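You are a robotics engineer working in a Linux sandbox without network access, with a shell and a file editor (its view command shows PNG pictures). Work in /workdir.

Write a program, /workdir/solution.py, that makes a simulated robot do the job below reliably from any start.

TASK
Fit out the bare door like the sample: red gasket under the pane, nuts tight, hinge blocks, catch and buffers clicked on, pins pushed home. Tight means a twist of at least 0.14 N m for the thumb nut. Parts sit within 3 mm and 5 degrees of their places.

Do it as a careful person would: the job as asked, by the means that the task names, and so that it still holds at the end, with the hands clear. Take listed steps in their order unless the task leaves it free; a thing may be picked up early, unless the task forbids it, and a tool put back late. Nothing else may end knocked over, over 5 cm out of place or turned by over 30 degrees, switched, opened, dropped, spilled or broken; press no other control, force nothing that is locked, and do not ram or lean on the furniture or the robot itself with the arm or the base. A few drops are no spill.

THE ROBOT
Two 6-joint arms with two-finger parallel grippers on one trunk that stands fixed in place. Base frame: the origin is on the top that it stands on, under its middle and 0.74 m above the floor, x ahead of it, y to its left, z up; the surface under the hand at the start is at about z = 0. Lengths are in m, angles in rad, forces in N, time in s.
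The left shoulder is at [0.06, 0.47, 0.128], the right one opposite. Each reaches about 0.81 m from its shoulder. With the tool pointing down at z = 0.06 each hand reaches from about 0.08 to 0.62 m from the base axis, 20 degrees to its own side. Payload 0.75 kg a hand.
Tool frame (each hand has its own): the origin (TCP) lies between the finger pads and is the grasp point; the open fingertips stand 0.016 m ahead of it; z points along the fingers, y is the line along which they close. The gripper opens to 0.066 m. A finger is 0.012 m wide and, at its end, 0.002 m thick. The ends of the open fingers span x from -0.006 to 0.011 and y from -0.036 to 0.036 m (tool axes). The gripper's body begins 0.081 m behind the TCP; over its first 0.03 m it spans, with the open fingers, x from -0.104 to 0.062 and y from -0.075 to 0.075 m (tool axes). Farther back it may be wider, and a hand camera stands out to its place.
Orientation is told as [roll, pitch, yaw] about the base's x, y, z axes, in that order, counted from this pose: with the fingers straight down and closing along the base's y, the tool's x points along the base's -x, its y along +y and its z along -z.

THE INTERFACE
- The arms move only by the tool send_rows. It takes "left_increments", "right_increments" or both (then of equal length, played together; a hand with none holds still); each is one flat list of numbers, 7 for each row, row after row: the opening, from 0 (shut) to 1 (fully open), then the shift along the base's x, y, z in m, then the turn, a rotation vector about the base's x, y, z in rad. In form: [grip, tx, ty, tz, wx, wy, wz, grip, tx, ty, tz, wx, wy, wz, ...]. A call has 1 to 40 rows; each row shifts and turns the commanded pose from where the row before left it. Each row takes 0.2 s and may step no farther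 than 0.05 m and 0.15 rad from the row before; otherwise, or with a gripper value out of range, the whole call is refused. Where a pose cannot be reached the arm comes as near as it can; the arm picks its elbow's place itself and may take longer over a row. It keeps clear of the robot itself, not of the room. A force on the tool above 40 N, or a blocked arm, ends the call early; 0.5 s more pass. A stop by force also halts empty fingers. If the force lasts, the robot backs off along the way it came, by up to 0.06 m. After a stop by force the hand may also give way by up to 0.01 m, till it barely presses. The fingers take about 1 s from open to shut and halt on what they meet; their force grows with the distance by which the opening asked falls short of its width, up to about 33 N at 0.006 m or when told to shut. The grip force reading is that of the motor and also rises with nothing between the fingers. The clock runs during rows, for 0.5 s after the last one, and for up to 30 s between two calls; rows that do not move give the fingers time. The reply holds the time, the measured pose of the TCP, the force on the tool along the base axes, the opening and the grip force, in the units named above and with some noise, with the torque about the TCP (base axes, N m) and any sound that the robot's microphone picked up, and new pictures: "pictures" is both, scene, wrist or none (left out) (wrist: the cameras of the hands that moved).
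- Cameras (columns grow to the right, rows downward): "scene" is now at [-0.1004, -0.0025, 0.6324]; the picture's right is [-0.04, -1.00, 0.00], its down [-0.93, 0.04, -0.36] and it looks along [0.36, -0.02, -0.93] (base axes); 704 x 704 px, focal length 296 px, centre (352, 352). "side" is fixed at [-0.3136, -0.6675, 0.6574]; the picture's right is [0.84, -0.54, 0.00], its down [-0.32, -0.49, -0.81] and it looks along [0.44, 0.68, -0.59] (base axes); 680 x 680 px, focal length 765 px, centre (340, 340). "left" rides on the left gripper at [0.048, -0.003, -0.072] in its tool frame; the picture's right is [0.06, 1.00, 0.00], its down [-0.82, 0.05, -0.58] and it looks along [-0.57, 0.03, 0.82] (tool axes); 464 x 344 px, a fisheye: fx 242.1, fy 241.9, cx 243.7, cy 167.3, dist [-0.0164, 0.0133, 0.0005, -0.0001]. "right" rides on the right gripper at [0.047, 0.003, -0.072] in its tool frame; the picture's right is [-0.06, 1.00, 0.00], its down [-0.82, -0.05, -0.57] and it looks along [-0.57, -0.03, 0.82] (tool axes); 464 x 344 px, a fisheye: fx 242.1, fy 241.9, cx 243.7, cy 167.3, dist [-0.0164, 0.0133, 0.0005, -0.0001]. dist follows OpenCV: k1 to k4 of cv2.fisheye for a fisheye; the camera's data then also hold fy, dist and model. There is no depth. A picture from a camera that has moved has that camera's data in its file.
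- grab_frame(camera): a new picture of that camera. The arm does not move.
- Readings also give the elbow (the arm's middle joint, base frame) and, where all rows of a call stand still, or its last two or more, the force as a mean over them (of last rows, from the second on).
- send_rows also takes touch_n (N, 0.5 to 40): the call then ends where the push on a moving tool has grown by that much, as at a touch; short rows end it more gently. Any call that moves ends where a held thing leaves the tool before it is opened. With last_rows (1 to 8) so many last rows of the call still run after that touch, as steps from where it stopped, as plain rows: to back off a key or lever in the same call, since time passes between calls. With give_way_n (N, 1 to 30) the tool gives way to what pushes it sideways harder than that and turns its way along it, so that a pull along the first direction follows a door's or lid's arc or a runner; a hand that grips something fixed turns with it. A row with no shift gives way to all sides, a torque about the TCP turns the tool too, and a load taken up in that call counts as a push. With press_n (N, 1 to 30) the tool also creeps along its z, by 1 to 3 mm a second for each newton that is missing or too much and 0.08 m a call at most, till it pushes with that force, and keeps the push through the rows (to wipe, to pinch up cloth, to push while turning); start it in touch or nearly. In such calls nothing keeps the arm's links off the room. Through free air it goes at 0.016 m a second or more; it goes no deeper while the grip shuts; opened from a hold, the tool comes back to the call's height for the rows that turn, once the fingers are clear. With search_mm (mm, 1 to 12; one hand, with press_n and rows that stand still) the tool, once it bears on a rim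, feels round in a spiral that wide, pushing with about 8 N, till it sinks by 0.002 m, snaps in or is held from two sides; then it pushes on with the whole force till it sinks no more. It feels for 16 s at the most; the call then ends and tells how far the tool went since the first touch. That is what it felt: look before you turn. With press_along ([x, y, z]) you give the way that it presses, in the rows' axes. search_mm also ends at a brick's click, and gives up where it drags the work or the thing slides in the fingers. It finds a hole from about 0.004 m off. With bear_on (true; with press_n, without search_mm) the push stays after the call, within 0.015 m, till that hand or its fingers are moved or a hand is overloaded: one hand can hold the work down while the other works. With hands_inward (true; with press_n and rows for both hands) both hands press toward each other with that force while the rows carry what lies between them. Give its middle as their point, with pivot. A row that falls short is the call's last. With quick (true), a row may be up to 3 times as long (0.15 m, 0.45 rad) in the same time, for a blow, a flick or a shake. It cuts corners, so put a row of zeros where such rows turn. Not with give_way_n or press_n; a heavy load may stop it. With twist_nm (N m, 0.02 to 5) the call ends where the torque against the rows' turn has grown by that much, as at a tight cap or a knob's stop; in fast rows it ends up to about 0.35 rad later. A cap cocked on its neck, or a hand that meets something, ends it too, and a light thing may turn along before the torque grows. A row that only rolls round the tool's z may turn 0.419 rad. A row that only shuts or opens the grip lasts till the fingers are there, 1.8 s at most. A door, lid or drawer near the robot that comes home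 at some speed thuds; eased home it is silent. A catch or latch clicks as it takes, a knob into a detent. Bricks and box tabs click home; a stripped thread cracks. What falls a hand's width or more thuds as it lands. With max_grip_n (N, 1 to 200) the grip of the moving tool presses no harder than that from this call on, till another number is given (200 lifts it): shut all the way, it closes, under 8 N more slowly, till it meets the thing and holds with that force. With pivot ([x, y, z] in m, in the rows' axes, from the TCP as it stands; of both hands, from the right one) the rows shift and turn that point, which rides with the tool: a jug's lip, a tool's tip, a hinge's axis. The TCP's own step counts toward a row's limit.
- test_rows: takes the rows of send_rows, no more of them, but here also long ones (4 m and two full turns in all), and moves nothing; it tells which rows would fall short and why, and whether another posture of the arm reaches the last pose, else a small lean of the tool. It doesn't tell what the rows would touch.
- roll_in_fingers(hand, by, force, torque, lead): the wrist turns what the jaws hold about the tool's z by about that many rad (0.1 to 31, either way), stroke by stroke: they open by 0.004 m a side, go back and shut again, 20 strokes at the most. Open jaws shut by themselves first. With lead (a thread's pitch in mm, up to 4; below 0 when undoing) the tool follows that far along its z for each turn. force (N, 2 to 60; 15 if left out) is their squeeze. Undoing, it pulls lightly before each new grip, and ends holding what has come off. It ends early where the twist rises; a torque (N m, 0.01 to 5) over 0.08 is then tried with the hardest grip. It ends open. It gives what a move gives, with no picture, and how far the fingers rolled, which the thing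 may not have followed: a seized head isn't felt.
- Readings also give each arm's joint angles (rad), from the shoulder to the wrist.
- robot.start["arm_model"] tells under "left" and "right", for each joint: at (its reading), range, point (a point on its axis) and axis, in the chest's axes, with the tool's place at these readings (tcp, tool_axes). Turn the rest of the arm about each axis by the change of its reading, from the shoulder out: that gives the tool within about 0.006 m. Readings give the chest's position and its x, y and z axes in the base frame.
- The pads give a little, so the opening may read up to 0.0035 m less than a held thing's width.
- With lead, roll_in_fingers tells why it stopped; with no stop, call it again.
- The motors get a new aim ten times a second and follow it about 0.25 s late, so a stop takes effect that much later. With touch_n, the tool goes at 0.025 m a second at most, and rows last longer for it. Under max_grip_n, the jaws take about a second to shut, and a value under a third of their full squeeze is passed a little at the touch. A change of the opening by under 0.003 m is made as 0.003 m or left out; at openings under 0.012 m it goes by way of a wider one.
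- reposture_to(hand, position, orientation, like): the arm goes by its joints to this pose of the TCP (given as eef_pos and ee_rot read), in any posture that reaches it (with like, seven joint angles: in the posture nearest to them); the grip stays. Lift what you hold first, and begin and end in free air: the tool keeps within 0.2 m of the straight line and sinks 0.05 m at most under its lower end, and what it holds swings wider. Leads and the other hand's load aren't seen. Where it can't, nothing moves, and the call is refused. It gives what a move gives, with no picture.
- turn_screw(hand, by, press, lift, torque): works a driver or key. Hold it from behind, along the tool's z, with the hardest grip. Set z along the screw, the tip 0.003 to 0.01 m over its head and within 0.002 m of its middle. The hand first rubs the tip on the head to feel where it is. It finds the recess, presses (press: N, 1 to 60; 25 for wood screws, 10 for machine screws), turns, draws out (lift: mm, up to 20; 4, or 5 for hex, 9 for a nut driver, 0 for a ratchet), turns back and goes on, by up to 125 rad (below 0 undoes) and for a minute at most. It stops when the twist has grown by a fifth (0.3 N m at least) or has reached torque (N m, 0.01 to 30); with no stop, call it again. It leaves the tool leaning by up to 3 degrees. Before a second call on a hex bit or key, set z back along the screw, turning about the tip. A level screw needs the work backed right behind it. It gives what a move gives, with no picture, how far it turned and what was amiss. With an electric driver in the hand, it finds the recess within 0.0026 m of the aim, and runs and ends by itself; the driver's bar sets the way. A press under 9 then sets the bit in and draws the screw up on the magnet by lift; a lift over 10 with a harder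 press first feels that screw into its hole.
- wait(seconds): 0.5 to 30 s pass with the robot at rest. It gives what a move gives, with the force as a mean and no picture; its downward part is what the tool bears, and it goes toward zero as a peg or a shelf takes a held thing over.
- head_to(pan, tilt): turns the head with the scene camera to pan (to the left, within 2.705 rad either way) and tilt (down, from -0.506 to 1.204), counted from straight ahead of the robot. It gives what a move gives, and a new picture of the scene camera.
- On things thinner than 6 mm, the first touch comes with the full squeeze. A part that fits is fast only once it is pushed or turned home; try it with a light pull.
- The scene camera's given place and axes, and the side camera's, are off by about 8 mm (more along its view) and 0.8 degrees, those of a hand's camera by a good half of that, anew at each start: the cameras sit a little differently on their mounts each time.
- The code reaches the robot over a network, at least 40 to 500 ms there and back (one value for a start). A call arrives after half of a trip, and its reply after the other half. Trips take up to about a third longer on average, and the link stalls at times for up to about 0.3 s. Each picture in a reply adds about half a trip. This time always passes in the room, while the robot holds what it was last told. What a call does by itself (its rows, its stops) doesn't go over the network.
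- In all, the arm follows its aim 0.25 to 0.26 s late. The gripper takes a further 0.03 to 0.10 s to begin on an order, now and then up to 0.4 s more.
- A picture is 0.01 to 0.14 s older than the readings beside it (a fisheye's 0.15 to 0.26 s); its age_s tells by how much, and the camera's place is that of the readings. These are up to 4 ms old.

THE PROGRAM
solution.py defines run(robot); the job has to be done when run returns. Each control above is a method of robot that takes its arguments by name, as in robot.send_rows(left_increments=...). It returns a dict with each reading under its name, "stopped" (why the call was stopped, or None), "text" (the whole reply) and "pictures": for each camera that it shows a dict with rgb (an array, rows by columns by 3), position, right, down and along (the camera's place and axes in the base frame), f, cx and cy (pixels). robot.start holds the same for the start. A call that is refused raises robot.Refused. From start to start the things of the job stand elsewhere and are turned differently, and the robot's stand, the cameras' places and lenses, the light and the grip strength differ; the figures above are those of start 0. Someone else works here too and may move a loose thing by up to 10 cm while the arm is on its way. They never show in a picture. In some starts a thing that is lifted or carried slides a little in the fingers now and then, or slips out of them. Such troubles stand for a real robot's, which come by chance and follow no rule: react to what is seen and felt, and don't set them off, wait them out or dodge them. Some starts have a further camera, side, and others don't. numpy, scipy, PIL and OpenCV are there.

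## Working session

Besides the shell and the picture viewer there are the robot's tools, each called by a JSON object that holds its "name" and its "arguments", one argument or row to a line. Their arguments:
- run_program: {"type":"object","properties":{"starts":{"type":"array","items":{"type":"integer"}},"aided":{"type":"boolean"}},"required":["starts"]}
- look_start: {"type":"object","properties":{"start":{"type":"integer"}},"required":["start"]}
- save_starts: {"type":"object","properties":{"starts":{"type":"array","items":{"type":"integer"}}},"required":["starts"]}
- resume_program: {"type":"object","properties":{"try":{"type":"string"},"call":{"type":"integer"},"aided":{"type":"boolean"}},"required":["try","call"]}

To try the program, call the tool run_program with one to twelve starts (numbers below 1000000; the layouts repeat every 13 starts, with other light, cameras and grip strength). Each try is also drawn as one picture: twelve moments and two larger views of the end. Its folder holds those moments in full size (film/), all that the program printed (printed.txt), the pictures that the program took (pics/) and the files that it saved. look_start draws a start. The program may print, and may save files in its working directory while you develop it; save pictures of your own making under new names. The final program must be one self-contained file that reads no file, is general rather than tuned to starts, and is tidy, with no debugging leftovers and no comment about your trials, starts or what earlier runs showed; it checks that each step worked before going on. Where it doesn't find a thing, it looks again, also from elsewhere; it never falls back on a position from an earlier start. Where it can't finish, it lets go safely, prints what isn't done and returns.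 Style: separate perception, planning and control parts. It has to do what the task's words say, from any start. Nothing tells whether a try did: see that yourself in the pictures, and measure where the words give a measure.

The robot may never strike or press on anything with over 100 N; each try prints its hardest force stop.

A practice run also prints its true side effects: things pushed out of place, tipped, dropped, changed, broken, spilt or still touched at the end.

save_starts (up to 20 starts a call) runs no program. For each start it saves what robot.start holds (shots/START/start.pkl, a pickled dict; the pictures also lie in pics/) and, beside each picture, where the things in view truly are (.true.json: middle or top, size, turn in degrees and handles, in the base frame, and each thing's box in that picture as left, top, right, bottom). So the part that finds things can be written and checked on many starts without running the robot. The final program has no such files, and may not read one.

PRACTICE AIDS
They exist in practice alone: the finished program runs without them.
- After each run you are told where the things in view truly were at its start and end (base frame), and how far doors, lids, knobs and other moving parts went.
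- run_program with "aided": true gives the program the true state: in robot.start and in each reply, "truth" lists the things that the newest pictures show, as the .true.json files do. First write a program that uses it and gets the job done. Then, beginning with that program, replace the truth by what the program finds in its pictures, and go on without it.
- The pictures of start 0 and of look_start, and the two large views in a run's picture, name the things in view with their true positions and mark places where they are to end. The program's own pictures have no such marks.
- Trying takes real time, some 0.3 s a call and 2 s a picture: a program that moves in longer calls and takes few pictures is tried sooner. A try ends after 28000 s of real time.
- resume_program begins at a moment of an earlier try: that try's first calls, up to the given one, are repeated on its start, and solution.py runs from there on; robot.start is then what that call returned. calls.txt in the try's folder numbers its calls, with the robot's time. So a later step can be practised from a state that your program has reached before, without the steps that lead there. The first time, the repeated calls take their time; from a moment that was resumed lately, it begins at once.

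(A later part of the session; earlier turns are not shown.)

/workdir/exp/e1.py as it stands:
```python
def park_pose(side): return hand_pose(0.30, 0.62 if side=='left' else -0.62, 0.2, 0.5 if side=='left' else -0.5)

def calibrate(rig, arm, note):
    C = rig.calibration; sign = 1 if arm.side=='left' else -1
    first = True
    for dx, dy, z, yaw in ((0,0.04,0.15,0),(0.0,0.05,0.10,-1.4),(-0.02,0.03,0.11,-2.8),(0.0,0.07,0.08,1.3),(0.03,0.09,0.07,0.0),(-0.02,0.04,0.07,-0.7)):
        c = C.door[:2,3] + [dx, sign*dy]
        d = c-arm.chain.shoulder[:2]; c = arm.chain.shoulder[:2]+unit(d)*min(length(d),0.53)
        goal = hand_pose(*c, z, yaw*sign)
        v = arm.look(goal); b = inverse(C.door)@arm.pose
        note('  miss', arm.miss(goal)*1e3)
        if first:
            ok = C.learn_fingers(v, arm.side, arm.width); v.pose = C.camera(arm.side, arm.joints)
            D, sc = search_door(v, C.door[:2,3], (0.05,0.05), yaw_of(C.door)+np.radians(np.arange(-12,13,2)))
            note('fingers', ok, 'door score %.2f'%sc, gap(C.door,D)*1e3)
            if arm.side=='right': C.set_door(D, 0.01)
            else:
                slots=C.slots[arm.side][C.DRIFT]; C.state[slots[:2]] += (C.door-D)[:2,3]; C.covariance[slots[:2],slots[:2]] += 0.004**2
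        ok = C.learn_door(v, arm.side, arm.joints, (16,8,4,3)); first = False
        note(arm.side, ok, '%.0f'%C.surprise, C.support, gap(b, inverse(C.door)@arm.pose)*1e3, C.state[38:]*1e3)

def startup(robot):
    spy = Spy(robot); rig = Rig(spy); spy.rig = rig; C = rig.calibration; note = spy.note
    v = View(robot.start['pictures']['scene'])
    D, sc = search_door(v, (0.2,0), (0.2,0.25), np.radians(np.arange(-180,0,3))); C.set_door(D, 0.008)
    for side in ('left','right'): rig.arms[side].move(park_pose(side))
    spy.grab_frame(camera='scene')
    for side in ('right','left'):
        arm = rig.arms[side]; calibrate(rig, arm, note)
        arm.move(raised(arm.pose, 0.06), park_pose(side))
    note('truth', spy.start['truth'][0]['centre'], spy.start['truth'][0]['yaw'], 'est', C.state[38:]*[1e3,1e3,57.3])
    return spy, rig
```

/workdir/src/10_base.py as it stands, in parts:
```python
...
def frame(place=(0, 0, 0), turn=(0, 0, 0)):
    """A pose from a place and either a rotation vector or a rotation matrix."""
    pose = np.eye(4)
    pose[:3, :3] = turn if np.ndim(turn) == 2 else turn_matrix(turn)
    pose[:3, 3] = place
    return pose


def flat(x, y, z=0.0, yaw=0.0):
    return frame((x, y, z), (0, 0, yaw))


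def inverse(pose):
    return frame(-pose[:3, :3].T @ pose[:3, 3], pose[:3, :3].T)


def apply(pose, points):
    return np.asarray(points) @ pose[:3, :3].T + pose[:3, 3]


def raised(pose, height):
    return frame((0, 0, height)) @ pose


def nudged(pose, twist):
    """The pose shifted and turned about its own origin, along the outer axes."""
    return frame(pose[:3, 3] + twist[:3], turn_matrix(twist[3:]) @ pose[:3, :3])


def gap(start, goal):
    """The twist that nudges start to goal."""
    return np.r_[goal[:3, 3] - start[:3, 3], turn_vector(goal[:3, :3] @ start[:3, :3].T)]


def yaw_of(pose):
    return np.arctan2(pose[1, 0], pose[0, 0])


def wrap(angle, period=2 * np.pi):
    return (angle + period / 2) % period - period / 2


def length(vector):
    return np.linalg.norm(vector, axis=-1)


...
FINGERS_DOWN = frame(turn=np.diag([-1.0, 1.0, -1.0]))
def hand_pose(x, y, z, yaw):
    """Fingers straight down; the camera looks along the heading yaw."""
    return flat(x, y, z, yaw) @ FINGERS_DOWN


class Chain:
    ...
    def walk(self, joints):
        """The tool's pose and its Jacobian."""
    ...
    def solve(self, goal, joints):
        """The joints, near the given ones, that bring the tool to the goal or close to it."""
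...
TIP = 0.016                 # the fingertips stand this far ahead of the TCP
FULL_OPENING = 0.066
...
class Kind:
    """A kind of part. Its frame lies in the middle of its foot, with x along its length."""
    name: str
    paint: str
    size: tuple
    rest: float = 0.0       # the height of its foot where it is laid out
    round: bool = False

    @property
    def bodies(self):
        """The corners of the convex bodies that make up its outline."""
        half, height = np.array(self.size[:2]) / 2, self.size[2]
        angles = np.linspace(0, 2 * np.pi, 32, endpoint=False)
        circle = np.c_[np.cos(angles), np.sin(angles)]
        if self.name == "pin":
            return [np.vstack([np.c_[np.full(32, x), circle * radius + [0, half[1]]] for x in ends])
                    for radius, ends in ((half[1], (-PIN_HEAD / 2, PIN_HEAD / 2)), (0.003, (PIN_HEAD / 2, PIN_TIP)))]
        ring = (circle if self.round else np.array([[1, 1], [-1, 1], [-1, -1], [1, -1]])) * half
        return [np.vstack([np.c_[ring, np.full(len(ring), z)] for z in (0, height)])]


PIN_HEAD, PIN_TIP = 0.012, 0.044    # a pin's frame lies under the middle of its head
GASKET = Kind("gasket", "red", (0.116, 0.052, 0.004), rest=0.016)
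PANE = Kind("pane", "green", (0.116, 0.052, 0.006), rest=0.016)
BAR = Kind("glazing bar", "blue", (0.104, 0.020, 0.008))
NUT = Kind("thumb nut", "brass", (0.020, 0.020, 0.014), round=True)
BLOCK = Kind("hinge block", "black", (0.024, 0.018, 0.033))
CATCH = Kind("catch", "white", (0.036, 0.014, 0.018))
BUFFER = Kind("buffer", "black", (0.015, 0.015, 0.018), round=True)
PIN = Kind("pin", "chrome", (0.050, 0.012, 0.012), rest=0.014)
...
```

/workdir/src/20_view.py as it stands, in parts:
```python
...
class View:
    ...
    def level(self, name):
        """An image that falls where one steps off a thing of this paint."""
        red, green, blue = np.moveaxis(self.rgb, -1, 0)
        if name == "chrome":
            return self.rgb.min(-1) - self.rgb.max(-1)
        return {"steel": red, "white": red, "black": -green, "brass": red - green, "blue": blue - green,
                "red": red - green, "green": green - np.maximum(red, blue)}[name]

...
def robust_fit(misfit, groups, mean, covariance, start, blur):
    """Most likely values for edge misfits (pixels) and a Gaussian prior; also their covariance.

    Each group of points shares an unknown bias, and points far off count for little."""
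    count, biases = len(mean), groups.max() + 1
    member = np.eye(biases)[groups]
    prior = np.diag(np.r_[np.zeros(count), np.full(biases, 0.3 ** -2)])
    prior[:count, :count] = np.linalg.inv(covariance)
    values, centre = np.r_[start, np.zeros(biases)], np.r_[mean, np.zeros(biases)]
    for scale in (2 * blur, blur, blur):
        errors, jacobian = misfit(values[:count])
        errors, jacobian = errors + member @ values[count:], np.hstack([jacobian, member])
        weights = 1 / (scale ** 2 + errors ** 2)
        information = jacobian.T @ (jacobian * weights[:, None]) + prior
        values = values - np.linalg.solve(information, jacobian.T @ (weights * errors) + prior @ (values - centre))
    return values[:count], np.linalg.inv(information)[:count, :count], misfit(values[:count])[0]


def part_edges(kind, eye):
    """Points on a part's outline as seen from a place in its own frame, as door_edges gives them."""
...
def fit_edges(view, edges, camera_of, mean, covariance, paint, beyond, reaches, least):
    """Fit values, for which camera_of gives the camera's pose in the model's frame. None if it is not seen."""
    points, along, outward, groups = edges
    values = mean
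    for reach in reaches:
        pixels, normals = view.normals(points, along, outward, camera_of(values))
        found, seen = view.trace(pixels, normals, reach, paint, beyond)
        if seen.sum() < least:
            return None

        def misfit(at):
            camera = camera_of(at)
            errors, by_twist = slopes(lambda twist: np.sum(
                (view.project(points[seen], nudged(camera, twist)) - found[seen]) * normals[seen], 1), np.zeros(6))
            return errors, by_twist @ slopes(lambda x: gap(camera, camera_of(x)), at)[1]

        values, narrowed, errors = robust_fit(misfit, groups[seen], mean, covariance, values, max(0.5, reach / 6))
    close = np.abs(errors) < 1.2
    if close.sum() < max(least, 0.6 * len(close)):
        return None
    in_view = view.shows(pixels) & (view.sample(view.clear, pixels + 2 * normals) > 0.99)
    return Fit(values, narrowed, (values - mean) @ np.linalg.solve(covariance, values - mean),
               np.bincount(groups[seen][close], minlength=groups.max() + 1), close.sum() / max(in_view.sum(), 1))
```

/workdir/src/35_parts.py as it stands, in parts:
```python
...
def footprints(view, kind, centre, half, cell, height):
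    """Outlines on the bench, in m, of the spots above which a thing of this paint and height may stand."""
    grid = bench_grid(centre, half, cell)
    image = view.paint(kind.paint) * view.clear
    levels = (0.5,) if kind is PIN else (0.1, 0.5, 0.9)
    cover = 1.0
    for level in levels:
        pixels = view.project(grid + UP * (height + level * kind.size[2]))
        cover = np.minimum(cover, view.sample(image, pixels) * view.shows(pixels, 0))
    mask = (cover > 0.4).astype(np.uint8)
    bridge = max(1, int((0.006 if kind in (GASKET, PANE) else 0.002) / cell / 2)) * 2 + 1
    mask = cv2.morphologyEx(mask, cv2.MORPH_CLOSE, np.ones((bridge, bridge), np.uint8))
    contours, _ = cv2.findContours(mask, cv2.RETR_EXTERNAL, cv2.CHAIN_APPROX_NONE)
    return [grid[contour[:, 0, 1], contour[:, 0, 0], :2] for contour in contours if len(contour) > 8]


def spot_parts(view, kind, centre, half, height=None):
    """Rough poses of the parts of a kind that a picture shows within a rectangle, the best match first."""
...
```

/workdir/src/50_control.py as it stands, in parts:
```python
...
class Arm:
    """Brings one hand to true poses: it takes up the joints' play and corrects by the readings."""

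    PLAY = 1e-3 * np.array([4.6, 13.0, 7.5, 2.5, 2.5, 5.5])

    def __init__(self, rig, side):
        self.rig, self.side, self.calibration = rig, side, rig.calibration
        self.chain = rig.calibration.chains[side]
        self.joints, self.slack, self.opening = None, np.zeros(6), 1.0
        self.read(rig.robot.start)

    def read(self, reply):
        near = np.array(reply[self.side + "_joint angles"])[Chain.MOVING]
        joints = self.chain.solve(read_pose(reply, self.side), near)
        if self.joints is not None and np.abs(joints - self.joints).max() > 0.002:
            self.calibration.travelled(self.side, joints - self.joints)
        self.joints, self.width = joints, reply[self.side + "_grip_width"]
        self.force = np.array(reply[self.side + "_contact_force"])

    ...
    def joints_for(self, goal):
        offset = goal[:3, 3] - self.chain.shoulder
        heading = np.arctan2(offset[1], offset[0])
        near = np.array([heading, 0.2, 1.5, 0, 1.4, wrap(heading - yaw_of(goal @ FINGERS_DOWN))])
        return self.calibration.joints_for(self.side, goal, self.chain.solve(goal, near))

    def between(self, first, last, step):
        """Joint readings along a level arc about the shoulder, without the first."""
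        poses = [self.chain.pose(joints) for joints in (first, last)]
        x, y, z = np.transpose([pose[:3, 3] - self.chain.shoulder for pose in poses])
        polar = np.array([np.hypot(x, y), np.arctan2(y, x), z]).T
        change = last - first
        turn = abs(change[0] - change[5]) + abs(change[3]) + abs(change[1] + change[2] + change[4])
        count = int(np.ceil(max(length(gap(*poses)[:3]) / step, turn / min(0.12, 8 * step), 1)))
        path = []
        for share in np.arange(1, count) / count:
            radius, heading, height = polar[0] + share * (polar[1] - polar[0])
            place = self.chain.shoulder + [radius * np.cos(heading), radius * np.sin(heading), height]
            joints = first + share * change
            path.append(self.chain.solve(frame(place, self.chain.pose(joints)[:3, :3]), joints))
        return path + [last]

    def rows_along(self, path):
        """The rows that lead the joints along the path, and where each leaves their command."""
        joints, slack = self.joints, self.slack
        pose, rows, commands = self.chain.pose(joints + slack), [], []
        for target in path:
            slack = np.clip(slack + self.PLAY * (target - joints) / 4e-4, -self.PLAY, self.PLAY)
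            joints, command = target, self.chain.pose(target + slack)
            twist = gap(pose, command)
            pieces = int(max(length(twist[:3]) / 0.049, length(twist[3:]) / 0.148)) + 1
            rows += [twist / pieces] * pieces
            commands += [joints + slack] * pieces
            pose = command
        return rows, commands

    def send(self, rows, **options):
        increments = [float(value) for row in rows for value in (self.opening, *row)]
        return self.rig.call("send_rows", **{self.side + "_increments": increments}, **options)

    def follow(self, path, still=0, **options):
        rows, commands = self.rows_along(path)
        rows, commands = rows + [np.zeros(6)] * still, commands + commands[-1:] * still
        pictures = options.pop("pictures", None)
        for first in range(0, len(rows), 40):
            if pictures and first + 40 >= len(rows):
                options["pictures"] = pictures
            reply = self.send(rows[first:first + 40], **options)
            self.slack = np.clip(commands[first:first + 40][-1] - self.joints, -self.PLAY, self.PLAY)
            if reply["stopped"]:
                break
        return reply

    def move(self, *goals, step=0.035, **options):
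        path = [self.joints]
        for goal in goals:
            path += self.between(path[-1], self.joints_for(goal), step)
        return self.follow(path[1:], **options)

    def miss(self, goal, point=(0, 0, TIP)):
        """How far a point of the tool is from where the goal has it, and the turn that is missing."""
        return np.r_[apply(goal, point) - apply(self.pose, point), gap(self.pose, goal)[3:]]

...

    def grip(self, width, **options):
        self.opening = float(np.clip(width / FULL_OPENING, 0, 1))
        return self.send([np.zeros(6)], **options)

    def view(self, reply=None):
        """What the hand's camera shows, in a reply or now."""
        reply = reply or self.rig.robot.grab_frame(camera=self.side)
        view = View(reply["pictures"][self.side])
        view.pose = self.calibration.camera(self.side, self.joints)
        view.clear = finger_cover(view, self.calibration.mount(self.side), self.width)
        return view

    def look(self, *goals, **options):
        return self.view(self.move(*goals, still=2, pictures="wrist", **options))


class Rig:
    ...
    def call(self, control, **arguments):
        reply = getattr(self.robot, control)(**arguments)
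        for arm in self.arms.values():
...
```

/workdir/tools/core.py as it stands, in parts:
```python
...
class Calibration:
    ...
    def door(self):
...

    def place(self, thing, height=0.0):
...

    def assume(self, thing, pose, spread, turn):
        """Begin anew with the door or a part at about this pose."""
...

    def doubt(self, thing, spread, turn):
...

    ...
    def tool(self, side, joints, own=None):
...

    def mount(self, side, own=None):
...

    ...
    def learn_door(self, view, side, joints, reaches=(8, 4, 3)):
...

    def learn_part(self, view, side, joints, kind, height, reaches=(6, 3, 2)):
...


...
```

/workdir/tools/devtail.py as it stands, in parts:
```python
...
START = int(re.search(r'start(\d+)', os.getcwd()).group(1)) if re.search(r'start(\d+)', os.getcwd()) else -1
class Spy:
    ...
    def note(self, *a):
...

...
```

View /workdir/view/a.png

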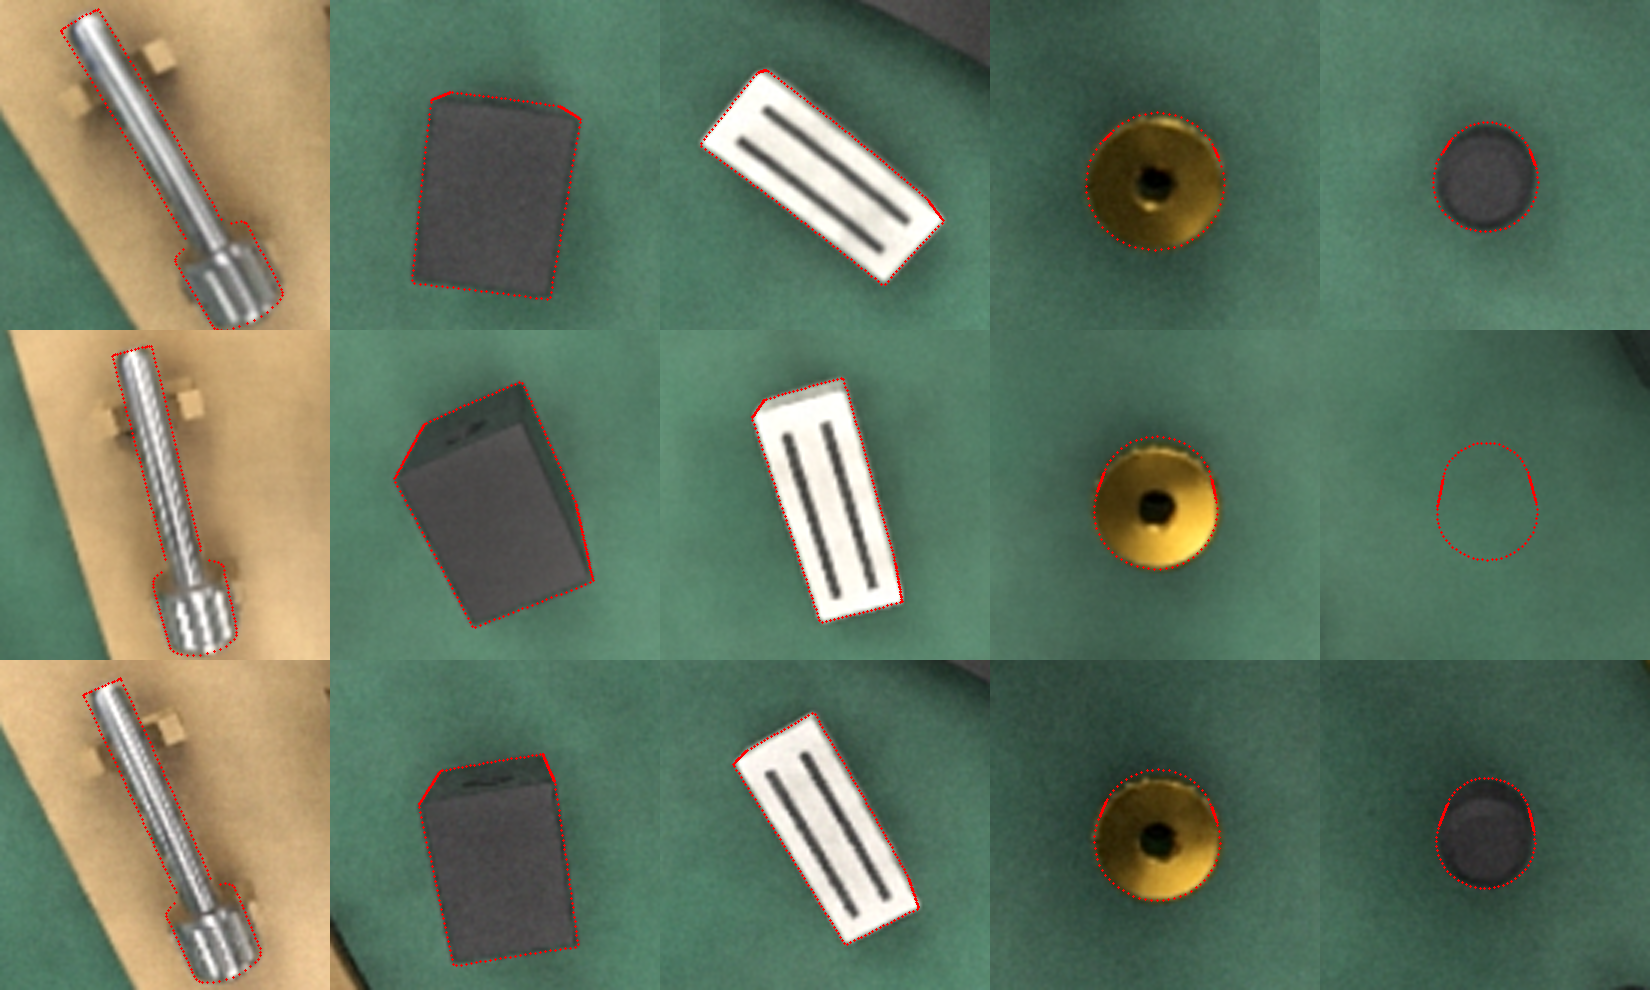

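```bash
cd /workdir; python3 - <<'E'
s=open('src/20_view.py').read()
s=s.replace('"brass": red - green,','"brass": 2 * red - blue,')
s=s.replace('''    count, biases = len(mean), groups.max() + 1
    member = np.eye(biases)[groups]
    prior = np.diag(np.r_[np.zeros(count), np.full(biases, 0.3 ** -2)])''','''    count, biases = len(mean), groups.max() + 2
    member = np.c_[np.eye(biases - 1)[groups], np.ones(len(groups))]
    prior = np.diag(np.r_[np.zeros(count), np.full(biases - 1, 0.3 ** -2), 0.6 ** -2])''')
s=s.replace("Each group of points shares an unknown bias, and","All points share an unknown bias, and each group another one;")
s=s.replace("close = np.abs(errors) < 1.2","close = np.abs(errors) < 1.4")
open('src/20_view.py','w').write(s)
s=open('src/10_base.py').read()
s=s.replace('''        return [np.vstack([np.c_[ring, np.full(len(ring), z)] for z in (0, height)])]
''','''        return [np.vstack([np.c_[ring * scale, np.full(len(ring), share * height)] for scale, share in self.layers])]
''')
s=s.replace('''    round: bool = False
''','''    round: bool = False
    layers: tuple = ((1, 0), (1, 1))    # the scale and the relative height of the sections that show
''')
s=s.replace('(0.020, 0.020, 0.014), round=True)','(0.020, 0.020, 0.014), round=True, layers=((1, 0.95), (1, 1)))')
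s=s.replace('(0.015, 0.015, 0.018), round=True)','(0.015, 0.015, 0.018), round=True, layers=((1, 0), (1, 0.8), (0.8, 1)))')
s=s.replace("(0.003, (PIN_HEAD","(0.0028, (PIN_HEAD")
open('src/10_base.py','w').write(s)
s=open('src/35_parts.py').read()
s=s.replace("levels = (0.5,) if kind is PIN else (0.1, 0.5, 0.9)","levels = {PIN: (0.5,), NUT: (0.9,)}.get(kind, (0.1, 0.5, 0.9))")
s+='''

def fit_held(view, mount, kind, held, spread, reaches=(5, 3, 2)):
    """Where a part lies in the hand, as a twist from where it was thought to lie."""
    def camera_of(twist):
        return inverse(nudged(held, twist)) @ mount

    edges = part_edges(kind, camera_of(np.zeros(6))[:3, 3])
    return fit_edges(view, edges, camera_of, np.zeros(6), np.diag(np.square(spread)), kind.paint, None, reaches,
                     0.12 * len(edges[0]))
'''
open('src/35_parts.py','w').write(s)
s=open('src/50_control.py').read()
s=s.replace("PLAY = 1e-3 * np.array([4.6, 13.0, 7.5, 2.5, 2.5, 5.5])","PLAY = 1e-3 * np.array([4.2, 11.7, 7.5, 1.5, 1.5, 5.4])\n    SAG = 1e-3 * np.array([0, -14, -12, 0, 0, 0])")
s=s.replace('''        heading = np.arctan2(offset[1], offset[0])
        near = np.array([heading, 0.2, 1.5, 0, 1.4, wrap(heading - yaw_of(goal @ FINGERS_DOWN))])''','''        heading, mirror = np.arctan2(offset[1], offset[0]), self.chain.axes[0, 2]
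        near = np.array([mirror * heading, 0.2, 1.5, 0, 1.4, mirror * wrap(heading - yaw_of(goal @ FINGERS_DOWN))])''')
a=s.index('    def rows_along'); b=s.index('    def move(')
s=s[:a]+'''    def rows_along(self, path):
        """The rows that lead the joints along the path, and the slack that each leaves in them."""
        joints, slack = self.joints, self.slack
        pose, rows, slacks = self.chain.pose(joints + slack + self.SAG), [], []
        for target in path:
            slack = np.clip(slack + self.PLAY * (target - joints) / 4e-4, -self.PLAY, self.PLAY)
            joints, command = target, self.chain.pose(target + slack + self.SAG)
            twist = gap(pose, command)
            pieces = int(max(length(twist[:3]) / 0.049, length(twist[3:]) / 0.148)) + 1
            rows += [twist / pieces] * pieces
            slacks += [slack] * pieces
            pose = command
        return rows, slacks

    def increments(self, rows):
        return {self.side + "_increments": [float(value) for row in rows for value in (self.opening, *row)]}

    def send(self, rows, **options):
        return self.rig.call("send_rows", **self.increments(rows), **options)

    def follow(self, path, still=0, **options):
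        rows, slacks = self.rows_along(path)
        rows = rows + [np.zeros(6)] * still
        pictures = options.pop("pictures", None)
        for first in range(0, len(rows), 40):
            if pictures and first + 40 >= len(rows):
                options["pictures"] = pictures
            reply = self.send(rows[first:first + 40], **options)
            self.slack = slacks[:first + 40][-1]
            if reply["stopped"]:
                break
        return reply

    def can_follow(self, *goals):
        """Whether the arm gets through these poses without meeting its limits or the robot."""
        path = [self.joints]
        for goal in goals:
            joints = self.joints_for(goal)
            if length(gap(self.calibration.tool(self.side, joints), goal)) > 1e-3 or abs(joints[5]) > 2.9:
                return False
            path += self.between(path[-1], joints, 0.1, 0.6)
        poses = [self.chain.pose(joints) for joints in path]
        rows = [gap(a, b) for a, b in zip(poses, poses[1:])]
        return "fall short" not in self.rig.robot.test_rows(**self.increments(rows[:40]))["text"]

'''+s[b:]
s=s.replace("def between(self, first, last, step):","def between(self, first, last, step, turn_step=0.12):").replace("turn / min(0.12, 8 * step)","turn / min(turn_step, 8 * step)")
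s=s.replace('''    def grip(self''','''    def landing(self, goal, point):
        """The turns of shoulder and wrist alone that bring a point of the tool to where the goal has it."""
        pose, jacobian = self.chain.walk(self.joints)
        lever = pose[:3, :3] @ point
        rates = np.vstack([jacobian[:3] + np.cross(jacobian[3:].T, lever).T, jacobian[5]])
        change = np.zeros(6)
        change[self.FINE] = np.linalg.solve(rates[:, self.FINE], self.miss(goal, point)[[0, 1, 2, 5]])
        return change, self.miss(goal, point)[3:5] - jacobian[3:5] @ change

    def aim(self, goal, point, above, within=0.0003):
        """Hover where the shoulder alone can lower the point onto its goal: the elbow moves in jerks."""
        for attempt in range(9):
            change, lean = self.landing(goal, point)
            radius = length(self.pose[:2, 3] - self.chain.shoulder[:2])
            self.rig.robot.note('     aim', change*1e3, lean*1e3, '%.1f'%(change[1]*radius*1e3))
            if (length(lean) > 0.012 or abs(change[1] * radius - above) > 0.6 * above) and attempt < 5:
                hover = self.joints_for(goal) - above / radius * np.eye(6)[1]
                self.follow(self.between(self.joints, hover, 0.02))
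                continue
            change *= [0, 0, 0, abs(change[3]) > 0.0008, abs(change[4]) > 0.0008, abs(change[5]) > 0.005]
            if 0.21 * length(change[3:5]) < within and not change[5]:
                return
            self.follow([self.joints + change])

    def dip(self, goal, point, **options):
        """Lower the point to its goal's height with the shoulder alone."""
        change = self.landing(goal, point)[0] * np.eye(6)[1]
        count = int(abs(change[1]) / 0.008) + 1
        return self.follow([self.joints + change * (k + 1) / count for k in range(count)], **options)

    def grip(self''')
s=s.replace("    SAG = ","    FINE = [1, 3, 4, 5]\n    SAG = ")
open('src/50_control.py','w').write(s)
s=open('exp/e1.py').read()
s=s.replace("C.set_door(D, 0.01)","C.assume(C.DOOR, D, 0.01, 0.08)").replace("C.set_door(D, 0.008)","C.assume(C.DOOR, D, 0.008, 0.06)")
s=s.replace("note('fingers', ok,","note('fingers', bool(ok),").replace("note(arm.side, ok, '%.0f'%C.surprise, C.support,","note(arm.side, fs(ok),").replace("C.state[38:]","C.state[38:41]")
s=s.replace("        note('  miss', arm.miss(goal)*1e3)\n","")
s='''def fs(f): return 'NONE' if not f else 'sur %.0f share %.2f %s'%(f.surprise,f.share,f.support)
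'''+s
open('exp/e1.py','w').write(s)
E
cat > exp/e2.py <<'E'
NAMES={'window gasket':GASKET,'laser window pane':PANE,'glazing bar':BAR,'thumb nut':NUT,'hinge block':BLOCK,'magnetic catch':CATCH,'rubber buffer':BUFFER,'hinge pin':PIN}
# fingertips above the foot, grip point along x, hand's yaw relative to the part, width
GRIP={GASKET:(-0.001,0,0,0.052),PANE:(0.001,0,0,0.052),BAR:(0.002,0,0,0.02),NUT:(0.0025,0,0,0.02),BLOCK:(0.017,0,0,0.018),
      CATCH:(0.006,0,np.pi/2,0.036),BUFFER:(0.008,0,0,0.015),PIN:(0.001,0.015,np.pi,0.006)}
def truth_pose(t):
    k=NAMES[t['name']]; return flat(t['centre'][0],t['centre'][1],k.rest,np.radians(t['yaw']))
def grasp_pose(kind, part, turn):
    tips,along,rel,_=GRIP[kind]; back=0 if kind is NUT else 0.003
    return part@hand_pose(along,0,tips+TIP,rel+turn)@frame((-back,0,0))
def hover(pose,z=0.11): return raised(pose,z-pose[2,3])
def travel(arm,*goals,**kw):
    z=max(goals[0][2,3],0.09); pre=[hover(arm.pose,z)] if arm.pose[2,3]<z-0.015 else []
    return arm.look(*pre,*goals,**kw)
def pick(rig,arm,kind,rough,turns=None,force=200):
    C=rig.calibration; note=rig.robot.note; rig.robot.tag='pick '+kind.name
    w=GRIP[kind][3]
    for attempt in range(3):
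        arm.opening=1.0
        y0=[y for y in (0,1.0,-1.0,2.0) if arm.can_follow(hand_pose(*(rough[:2,3]+0.025*np.array([np.cos(y),np.sin(y)])),0.11,y))][0] if kind.size[0]<0.1 and rough[0,3]<0.1 else 0
        v=travel(arm,hand_pose(*(rough[:2,3]+0.025*np.array([np.cos(y0),np.sin(y0)])),0.11,y0))
        P=sorted(spot_parts(v,kind,rough[:2,3],(0.11,0.11)),key=lambda p:length(p[:2,3]-rough[:2,3]))
        if not P: note('NOT SPOTTED',kind.name); return None
        rough=P[0]
        if kind.round: rough=flat(*rough[:3,3],y0)
        C.assume(C.PART,rough,0.004,1e-4 if kind.round else 0.1); f=C.learn_part(v,arm.side,arm.joints,kind,kind.rest); note(kind.name,'look1',fs(f))
        part=C.place(C.PART,kind.rest)
        opts=turns or ((0,0.8,-0.8,1.6,2.4) if kind.round else (0,) if kind is PIN else (0,np.pi))
        opts=sorted(opts,key=lambda t:abs(arm.joints_for(grasp_pose(kind,part,t))[5]-0.8))
        turn=next((t for t in opts if arm.can_follow(hover(grasp_pose(kind,part,t)),grasp_pose(kind,part,t))),None)
        if turn is None: note('NO GRASP'); return None
        arm.opening=min(1,(w+0.014)/FULL_OPENING); g=grasp_pose(kind,part,turn)
        up=max(kind.size[2]-GRIP[kind][0]+0.012,0.025)
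        v=arm.look(hover(g,0.10),raised(g,up)); f=C.learn_part(v,arm.side,arm.joints,kind,kind.rest); note(kind.name,'look2',fs(f),gap(part,C.place(C.PART,kind.rest))*1e3)
        if f: break
    part=C.place(C.PART,kind.rest); g=grasp_pose(kind,part,turn); tip=np.array([0,0,TIP])
    arm.move(raised(g,0.006),step=0.012); arm.aim(g,tip,0.004,0.0006); arm.dip(g,tip); note('  grasp miss',arm.miss(g)*1e3)
    r=arm.grip(0,max_grip_n=force); part=C.place(C.PART,kind.rest); held=inverse(arm.pose)@part
    note('  width %.1f force %.1f'%(arm.width*1e3,r[arm.side+'_grip_force']),'miss',arm.miss(g)*1e3)
    ideal=inverse(g)@part; d=gap(ideal,held); held=nudged(ideal,d*[1,0,1,0,1,0])
    v=arm.look(raised(arm.pose,0.015),hover(arm.pose,0.09),step=0.02)
    f=fit_held(v,C.mount(arm.side),kind,held,[.001,.0005,.001,.01,.02,1e-4 if kind.round else .02]); note('  held',d*1e3,fs(f),f.values*1e3 if f else '','w %.1f'%(arm.width*1e3))
    if arm.width<w-0.008 and kind is not GASKET: return None
    return nudged(held,f.values) if f else held
def over(rig,arm,kind,held,seat,clear,turns=None):
    C=rig.calibration; note=rig.robot.note; rig.robot.tag='place '+kind.name
    opts=turns or (np.arange(8)*np.pi/4 if kind.round else (0,np.pi))
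    goal=lambda t:C.door@seat@flat(0,0,0,t)@inverse(held)
    opts=sorted(opts,key=lambda t:abs(arm.joints_for(goal(t))[5]-0.3))
    turn=next((t for t in opts if arm.can_follow(hover(goal(t)),goal(t))),None)
    if turn is None: note('NO PLACE'); return None
    for k,goals in enumerate(((hover(goal(turn),0.10),),(raised(goal(turn),clear),))):
        v=arm.look(*goals) if k else travel(arm,*goals)
        b=inverse(C.door)@arm.pose; f=C.learn_door(v,arm.side,arm.joints); note('  door',fs(f),gap(b,inverse(C.door)@arm.pose)*1e3)
        if not f:
            C.doubt(C.DOOR,0.004,0.03); f=C.learn_door(v,arm.side,arm.joints,(16,8,4,3)); note('  door again',fs(f),gap(b,inverse(C.door)@arm.pose)*1e3)
    f=fit_held(v,C.mount(arm.side),kind,held,[.001,.0005,.001,.01,.02,1e-4 if kind.round else .02]); note('  held',fs(f),f.values*1e3 if f else '')
    return goal(turn)
def say(arm,goal,pt,what,r=None):
    arm.rig.robot.note('  %-10s'%what,'miss',arm.miss(goal,pt)*1e3,'F',arm.force,'w %.1f'%(arm.width*1e3))
def leave(rig,arm,width):
    arm.grip(width+0.008); v=arm.look(raised(arm.pose,0.012),hover(arm.pose,0.10),step=0.012); C=rig.calibration
    b=C.door; C.doubt(C.DOOR,0.002,0.015); f=C.learn_door(v,arm.side,arm.joints,(16,8,4,3)); rig.robot.note('  after: door',fs(f),gap(b,C.door)*1e3)
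def lay(rig,arm,kind,held,seat,entry):
    goal=over(rig,arm,kind,held,seat,0.038-seat[2,3])
    if goal is None: return
    pt=held[:3,3]; e=raised(goal,entry)
    arm.move(raised(e,0.005),step=0.008); arm.aim(e,pt,0.003); say(arm,goal,pt,'aimed')
    arm.dip(raised(e,-0.003),pt); say(arm,goal,pt,'dipped')
    for h in np.arange(entry-0.007,-0.0041,-0.005):
        arm.move(raised(goal,h),step=0.004); say(arm,goal,pt,'down')
    arm.view()
    leave(rig,arm,GRIP[kind][3]); rig.calibration.window_open=False
def click(rig,arm,kind,held,seat,search=False):
    goal=over(rig,arm,kind,held,seat,0.02)
    if goal is None: return
    pt=held[:3,3]; e=raised(goal,0.009)
    arm.move(raised(e,0.005),step=0.008); arm.aim(e,pt,0.003); say(arm,goal,pt,'aimed')
    arm.dip(raised(e,-0.003),pt); say(arm,goal,pt,'dipped')
    arm.dip(raised(goal,-0.002),pt); say(arm,goal,pt,'dipped')
    for n in (6,12,20,30):
        if search: r=arm.send([np.zeros(6)]*2,press_n=n+3 if n<30 else n,search_mm=3)
        else: r=arm.send([np.zeros(6)]*10,press_n=n)
        say(arm,goal,pt,'press %d'%n)
        if 'click' in r['text']: break
    arm.view(); leave(rig,arm,GRIP[kind][3])
def screw(rig,arm,held,seat,lead):
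    goal=over(rig,arm,NUT,held,seat,0.02)
    if goal is None: return
    pt=held[:3,3]; e=raised(goal,0.012)
    arm.move(raised(e,0.005),step=0.008); arm.aim(e,pt,0.003); say(arm,goal,pt,'aimed')
    for k in range(2): arm.dip(raised(e,-0.003-0.004*k),pt); say(arm,goal,pt,'dipped')
    arm.view()
    for k in range(5):
        r=rig.call('roll_in_fingers',hand=arm.side,by=12.6,lead=lead,torque=0.2,force=20); say(arm,goal,pt,'rolled'); arm.view()
        if 'twist' in r['text'] and 'rose' in r['text'] or r['stopped']: break
    leave(rig,arm,0.024)
def pin(rig,arm,held):
    C=rig.calibration; seat=flat(0.086-PIN_TIP-0.003,0.052,0.020)
    goal=over(rig,arm,PIN,held,seat,0.02,turns=(0,))
    if goal is None: return
    pt=apply(held,[PIN_TIP,0,0.006]); along=C.door[:3,0]
    arm.move(raised(goal,0.005),step=0.008); arm.aim(goal,pt,0.003); arm.dip(goal,pt); say(arm,goal,pt,'aimed'); arm.view()
    for k in range(1,6):
        g=frame(along*0.005*k)@goal; arm.move(g,step=0.003); say(arm,g,pt,'in %d'%(5*k))
    arm.view(); arm.grip(0.014); arm.look(raised(arm.pose,0.012),hover(arm.pose,0.08),step=0.012)
    leave(rig,arm,0.02)
def run(robot):
    spy,rig=startup(robot); note=spy.note; C=rig.calibration; R,L=rig.arms['right'],rig.arms['left']
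    T={k:sorted([truth_pose(t) for t in robot.start['truth'] if t['name']==n],key=lambda p:-p[0,3]) for n,k in NAMES.items()}
    def attempt(f):
        try: f()
        except Exception: note(traceback.format_exc())
    def left():
        for kind,rough,seat,entry,force in ((GASKET,T[GASKET][0],flat(0,0,0.002),0.010,8),(PANE,T[PANE][0],flat(0,0,0.006),0.006,200),
                                      (BAR,T[BAR][0],flat(0,0.031,0.012),0.020,200),(BAR,T[BAR][1],flat(0,-0.031,0.012),0.020,200)):
            held=pick(rig,L,kind,rough,force=force)
            if held is not None: lay(rig,L,kind,held,seat,entry)
        L.move(hover(L.pose,0.15),park_pose('left'))
    def right():
        for kind,seat in ((BLOCK,flat(0.098,0.052,0.002)),(BUFFER,flat(0.104,0,0.002)),(CATCH,flat(0,-0.057,0.002))):
            held=pick(rig,R,kind,T[kind][0])
            if held is not None: click(rig,R,kind,held,seat,search=START%2==1)
        held=pick(rig,R,PIN,T[PIN][-1])
        if held is not None: pin(rig,R,held)
    def nut():
        held=pick(rig,R,NUT,T[NUT][0])
        if held is not None: screw(rig,R,held,flat(0.036,-0.031,0.020),(0.8,1.5,3)[START%3])
    if START in (0,1,2): attempt(left); attempt(nut)
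    else: attempt(right)
    spy.grab_frame(camera='scene')
E
python3 tools/build.py exp/e1.py exp/e2.py; ./py /tmp/t6.py 0,5 | cut -c1-90
```

```text
0 pin          2 3 0.88 [-0.1  0.0  0.7  0.5  0.1 -4.9] 0.16s
0 hinge block  1 2 0.99 [ 0.1  0.8  0.1 -0.7  4.2  2.0] 0.12s
0 catch        1 7 0.77 [ 0.8 -0.2 -0.9  8.6  4.3 -3.8] 0.14s
0 thumb nut    1 0 1.00 [ 0.3 -0.1  0.0  0.0 -0.1  0.8] 0.17s
0 buffer       1 1 1.00 [-0.2  0.6  0.2  0.7  1.0  3.3] 0.12s
0 gasket       1 1 1.00 [ 0.2 -0.3 -0.7  1.5  0.5  0.8] 0.16s
0 pane         1 0 0.99 [-0.1 -0.2  0.0  1.6 -0.1  1.1] 0.15s
0 glazing bar  1 FAIL [ 0.0  0.0  0.0  0.0  0.0  0.0] 0.08s
5 pin          2 2 0.89 [ 0.4  0.1  0.8  0.7  1.1 -3.6] 0.14s
5 hinge block  1 2 0.98 [-0.5 -0.4 -0.2  3.6  1.8 -1.8] 0.13s
5 catch        1 FAIL [ 0.0  0.0  0.0  0.0  0.0  0.0] 0.13s
5 catch        1 3 0.84 [-0.1 -0.1 -0.2  6.9  1.6 -2.5] 0.12s
5 thumb nut    1 0 1.00 [-0.4  0.1 -0.0 -0.0 -0.2 -0.8] 0.10s
5 buffer       2 0 1.00 [ -0.2  -0.1   0.0  -0.6  -0.4 -11.1] 0.10s
5 gasket       1 1 1.00 [ 0.0 -0.6 -0.4  0.5  1.3  1.8] 0.14s
5 pane         1 2 0.86 [ 0.0 -0.8  0.0  0.6  0.0  2.9] 0.15s
5 glazing bar  1 3 1.00 [-0.2 -0.7  0.1 -0.3 -0.2  4.2] 0.15s
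```

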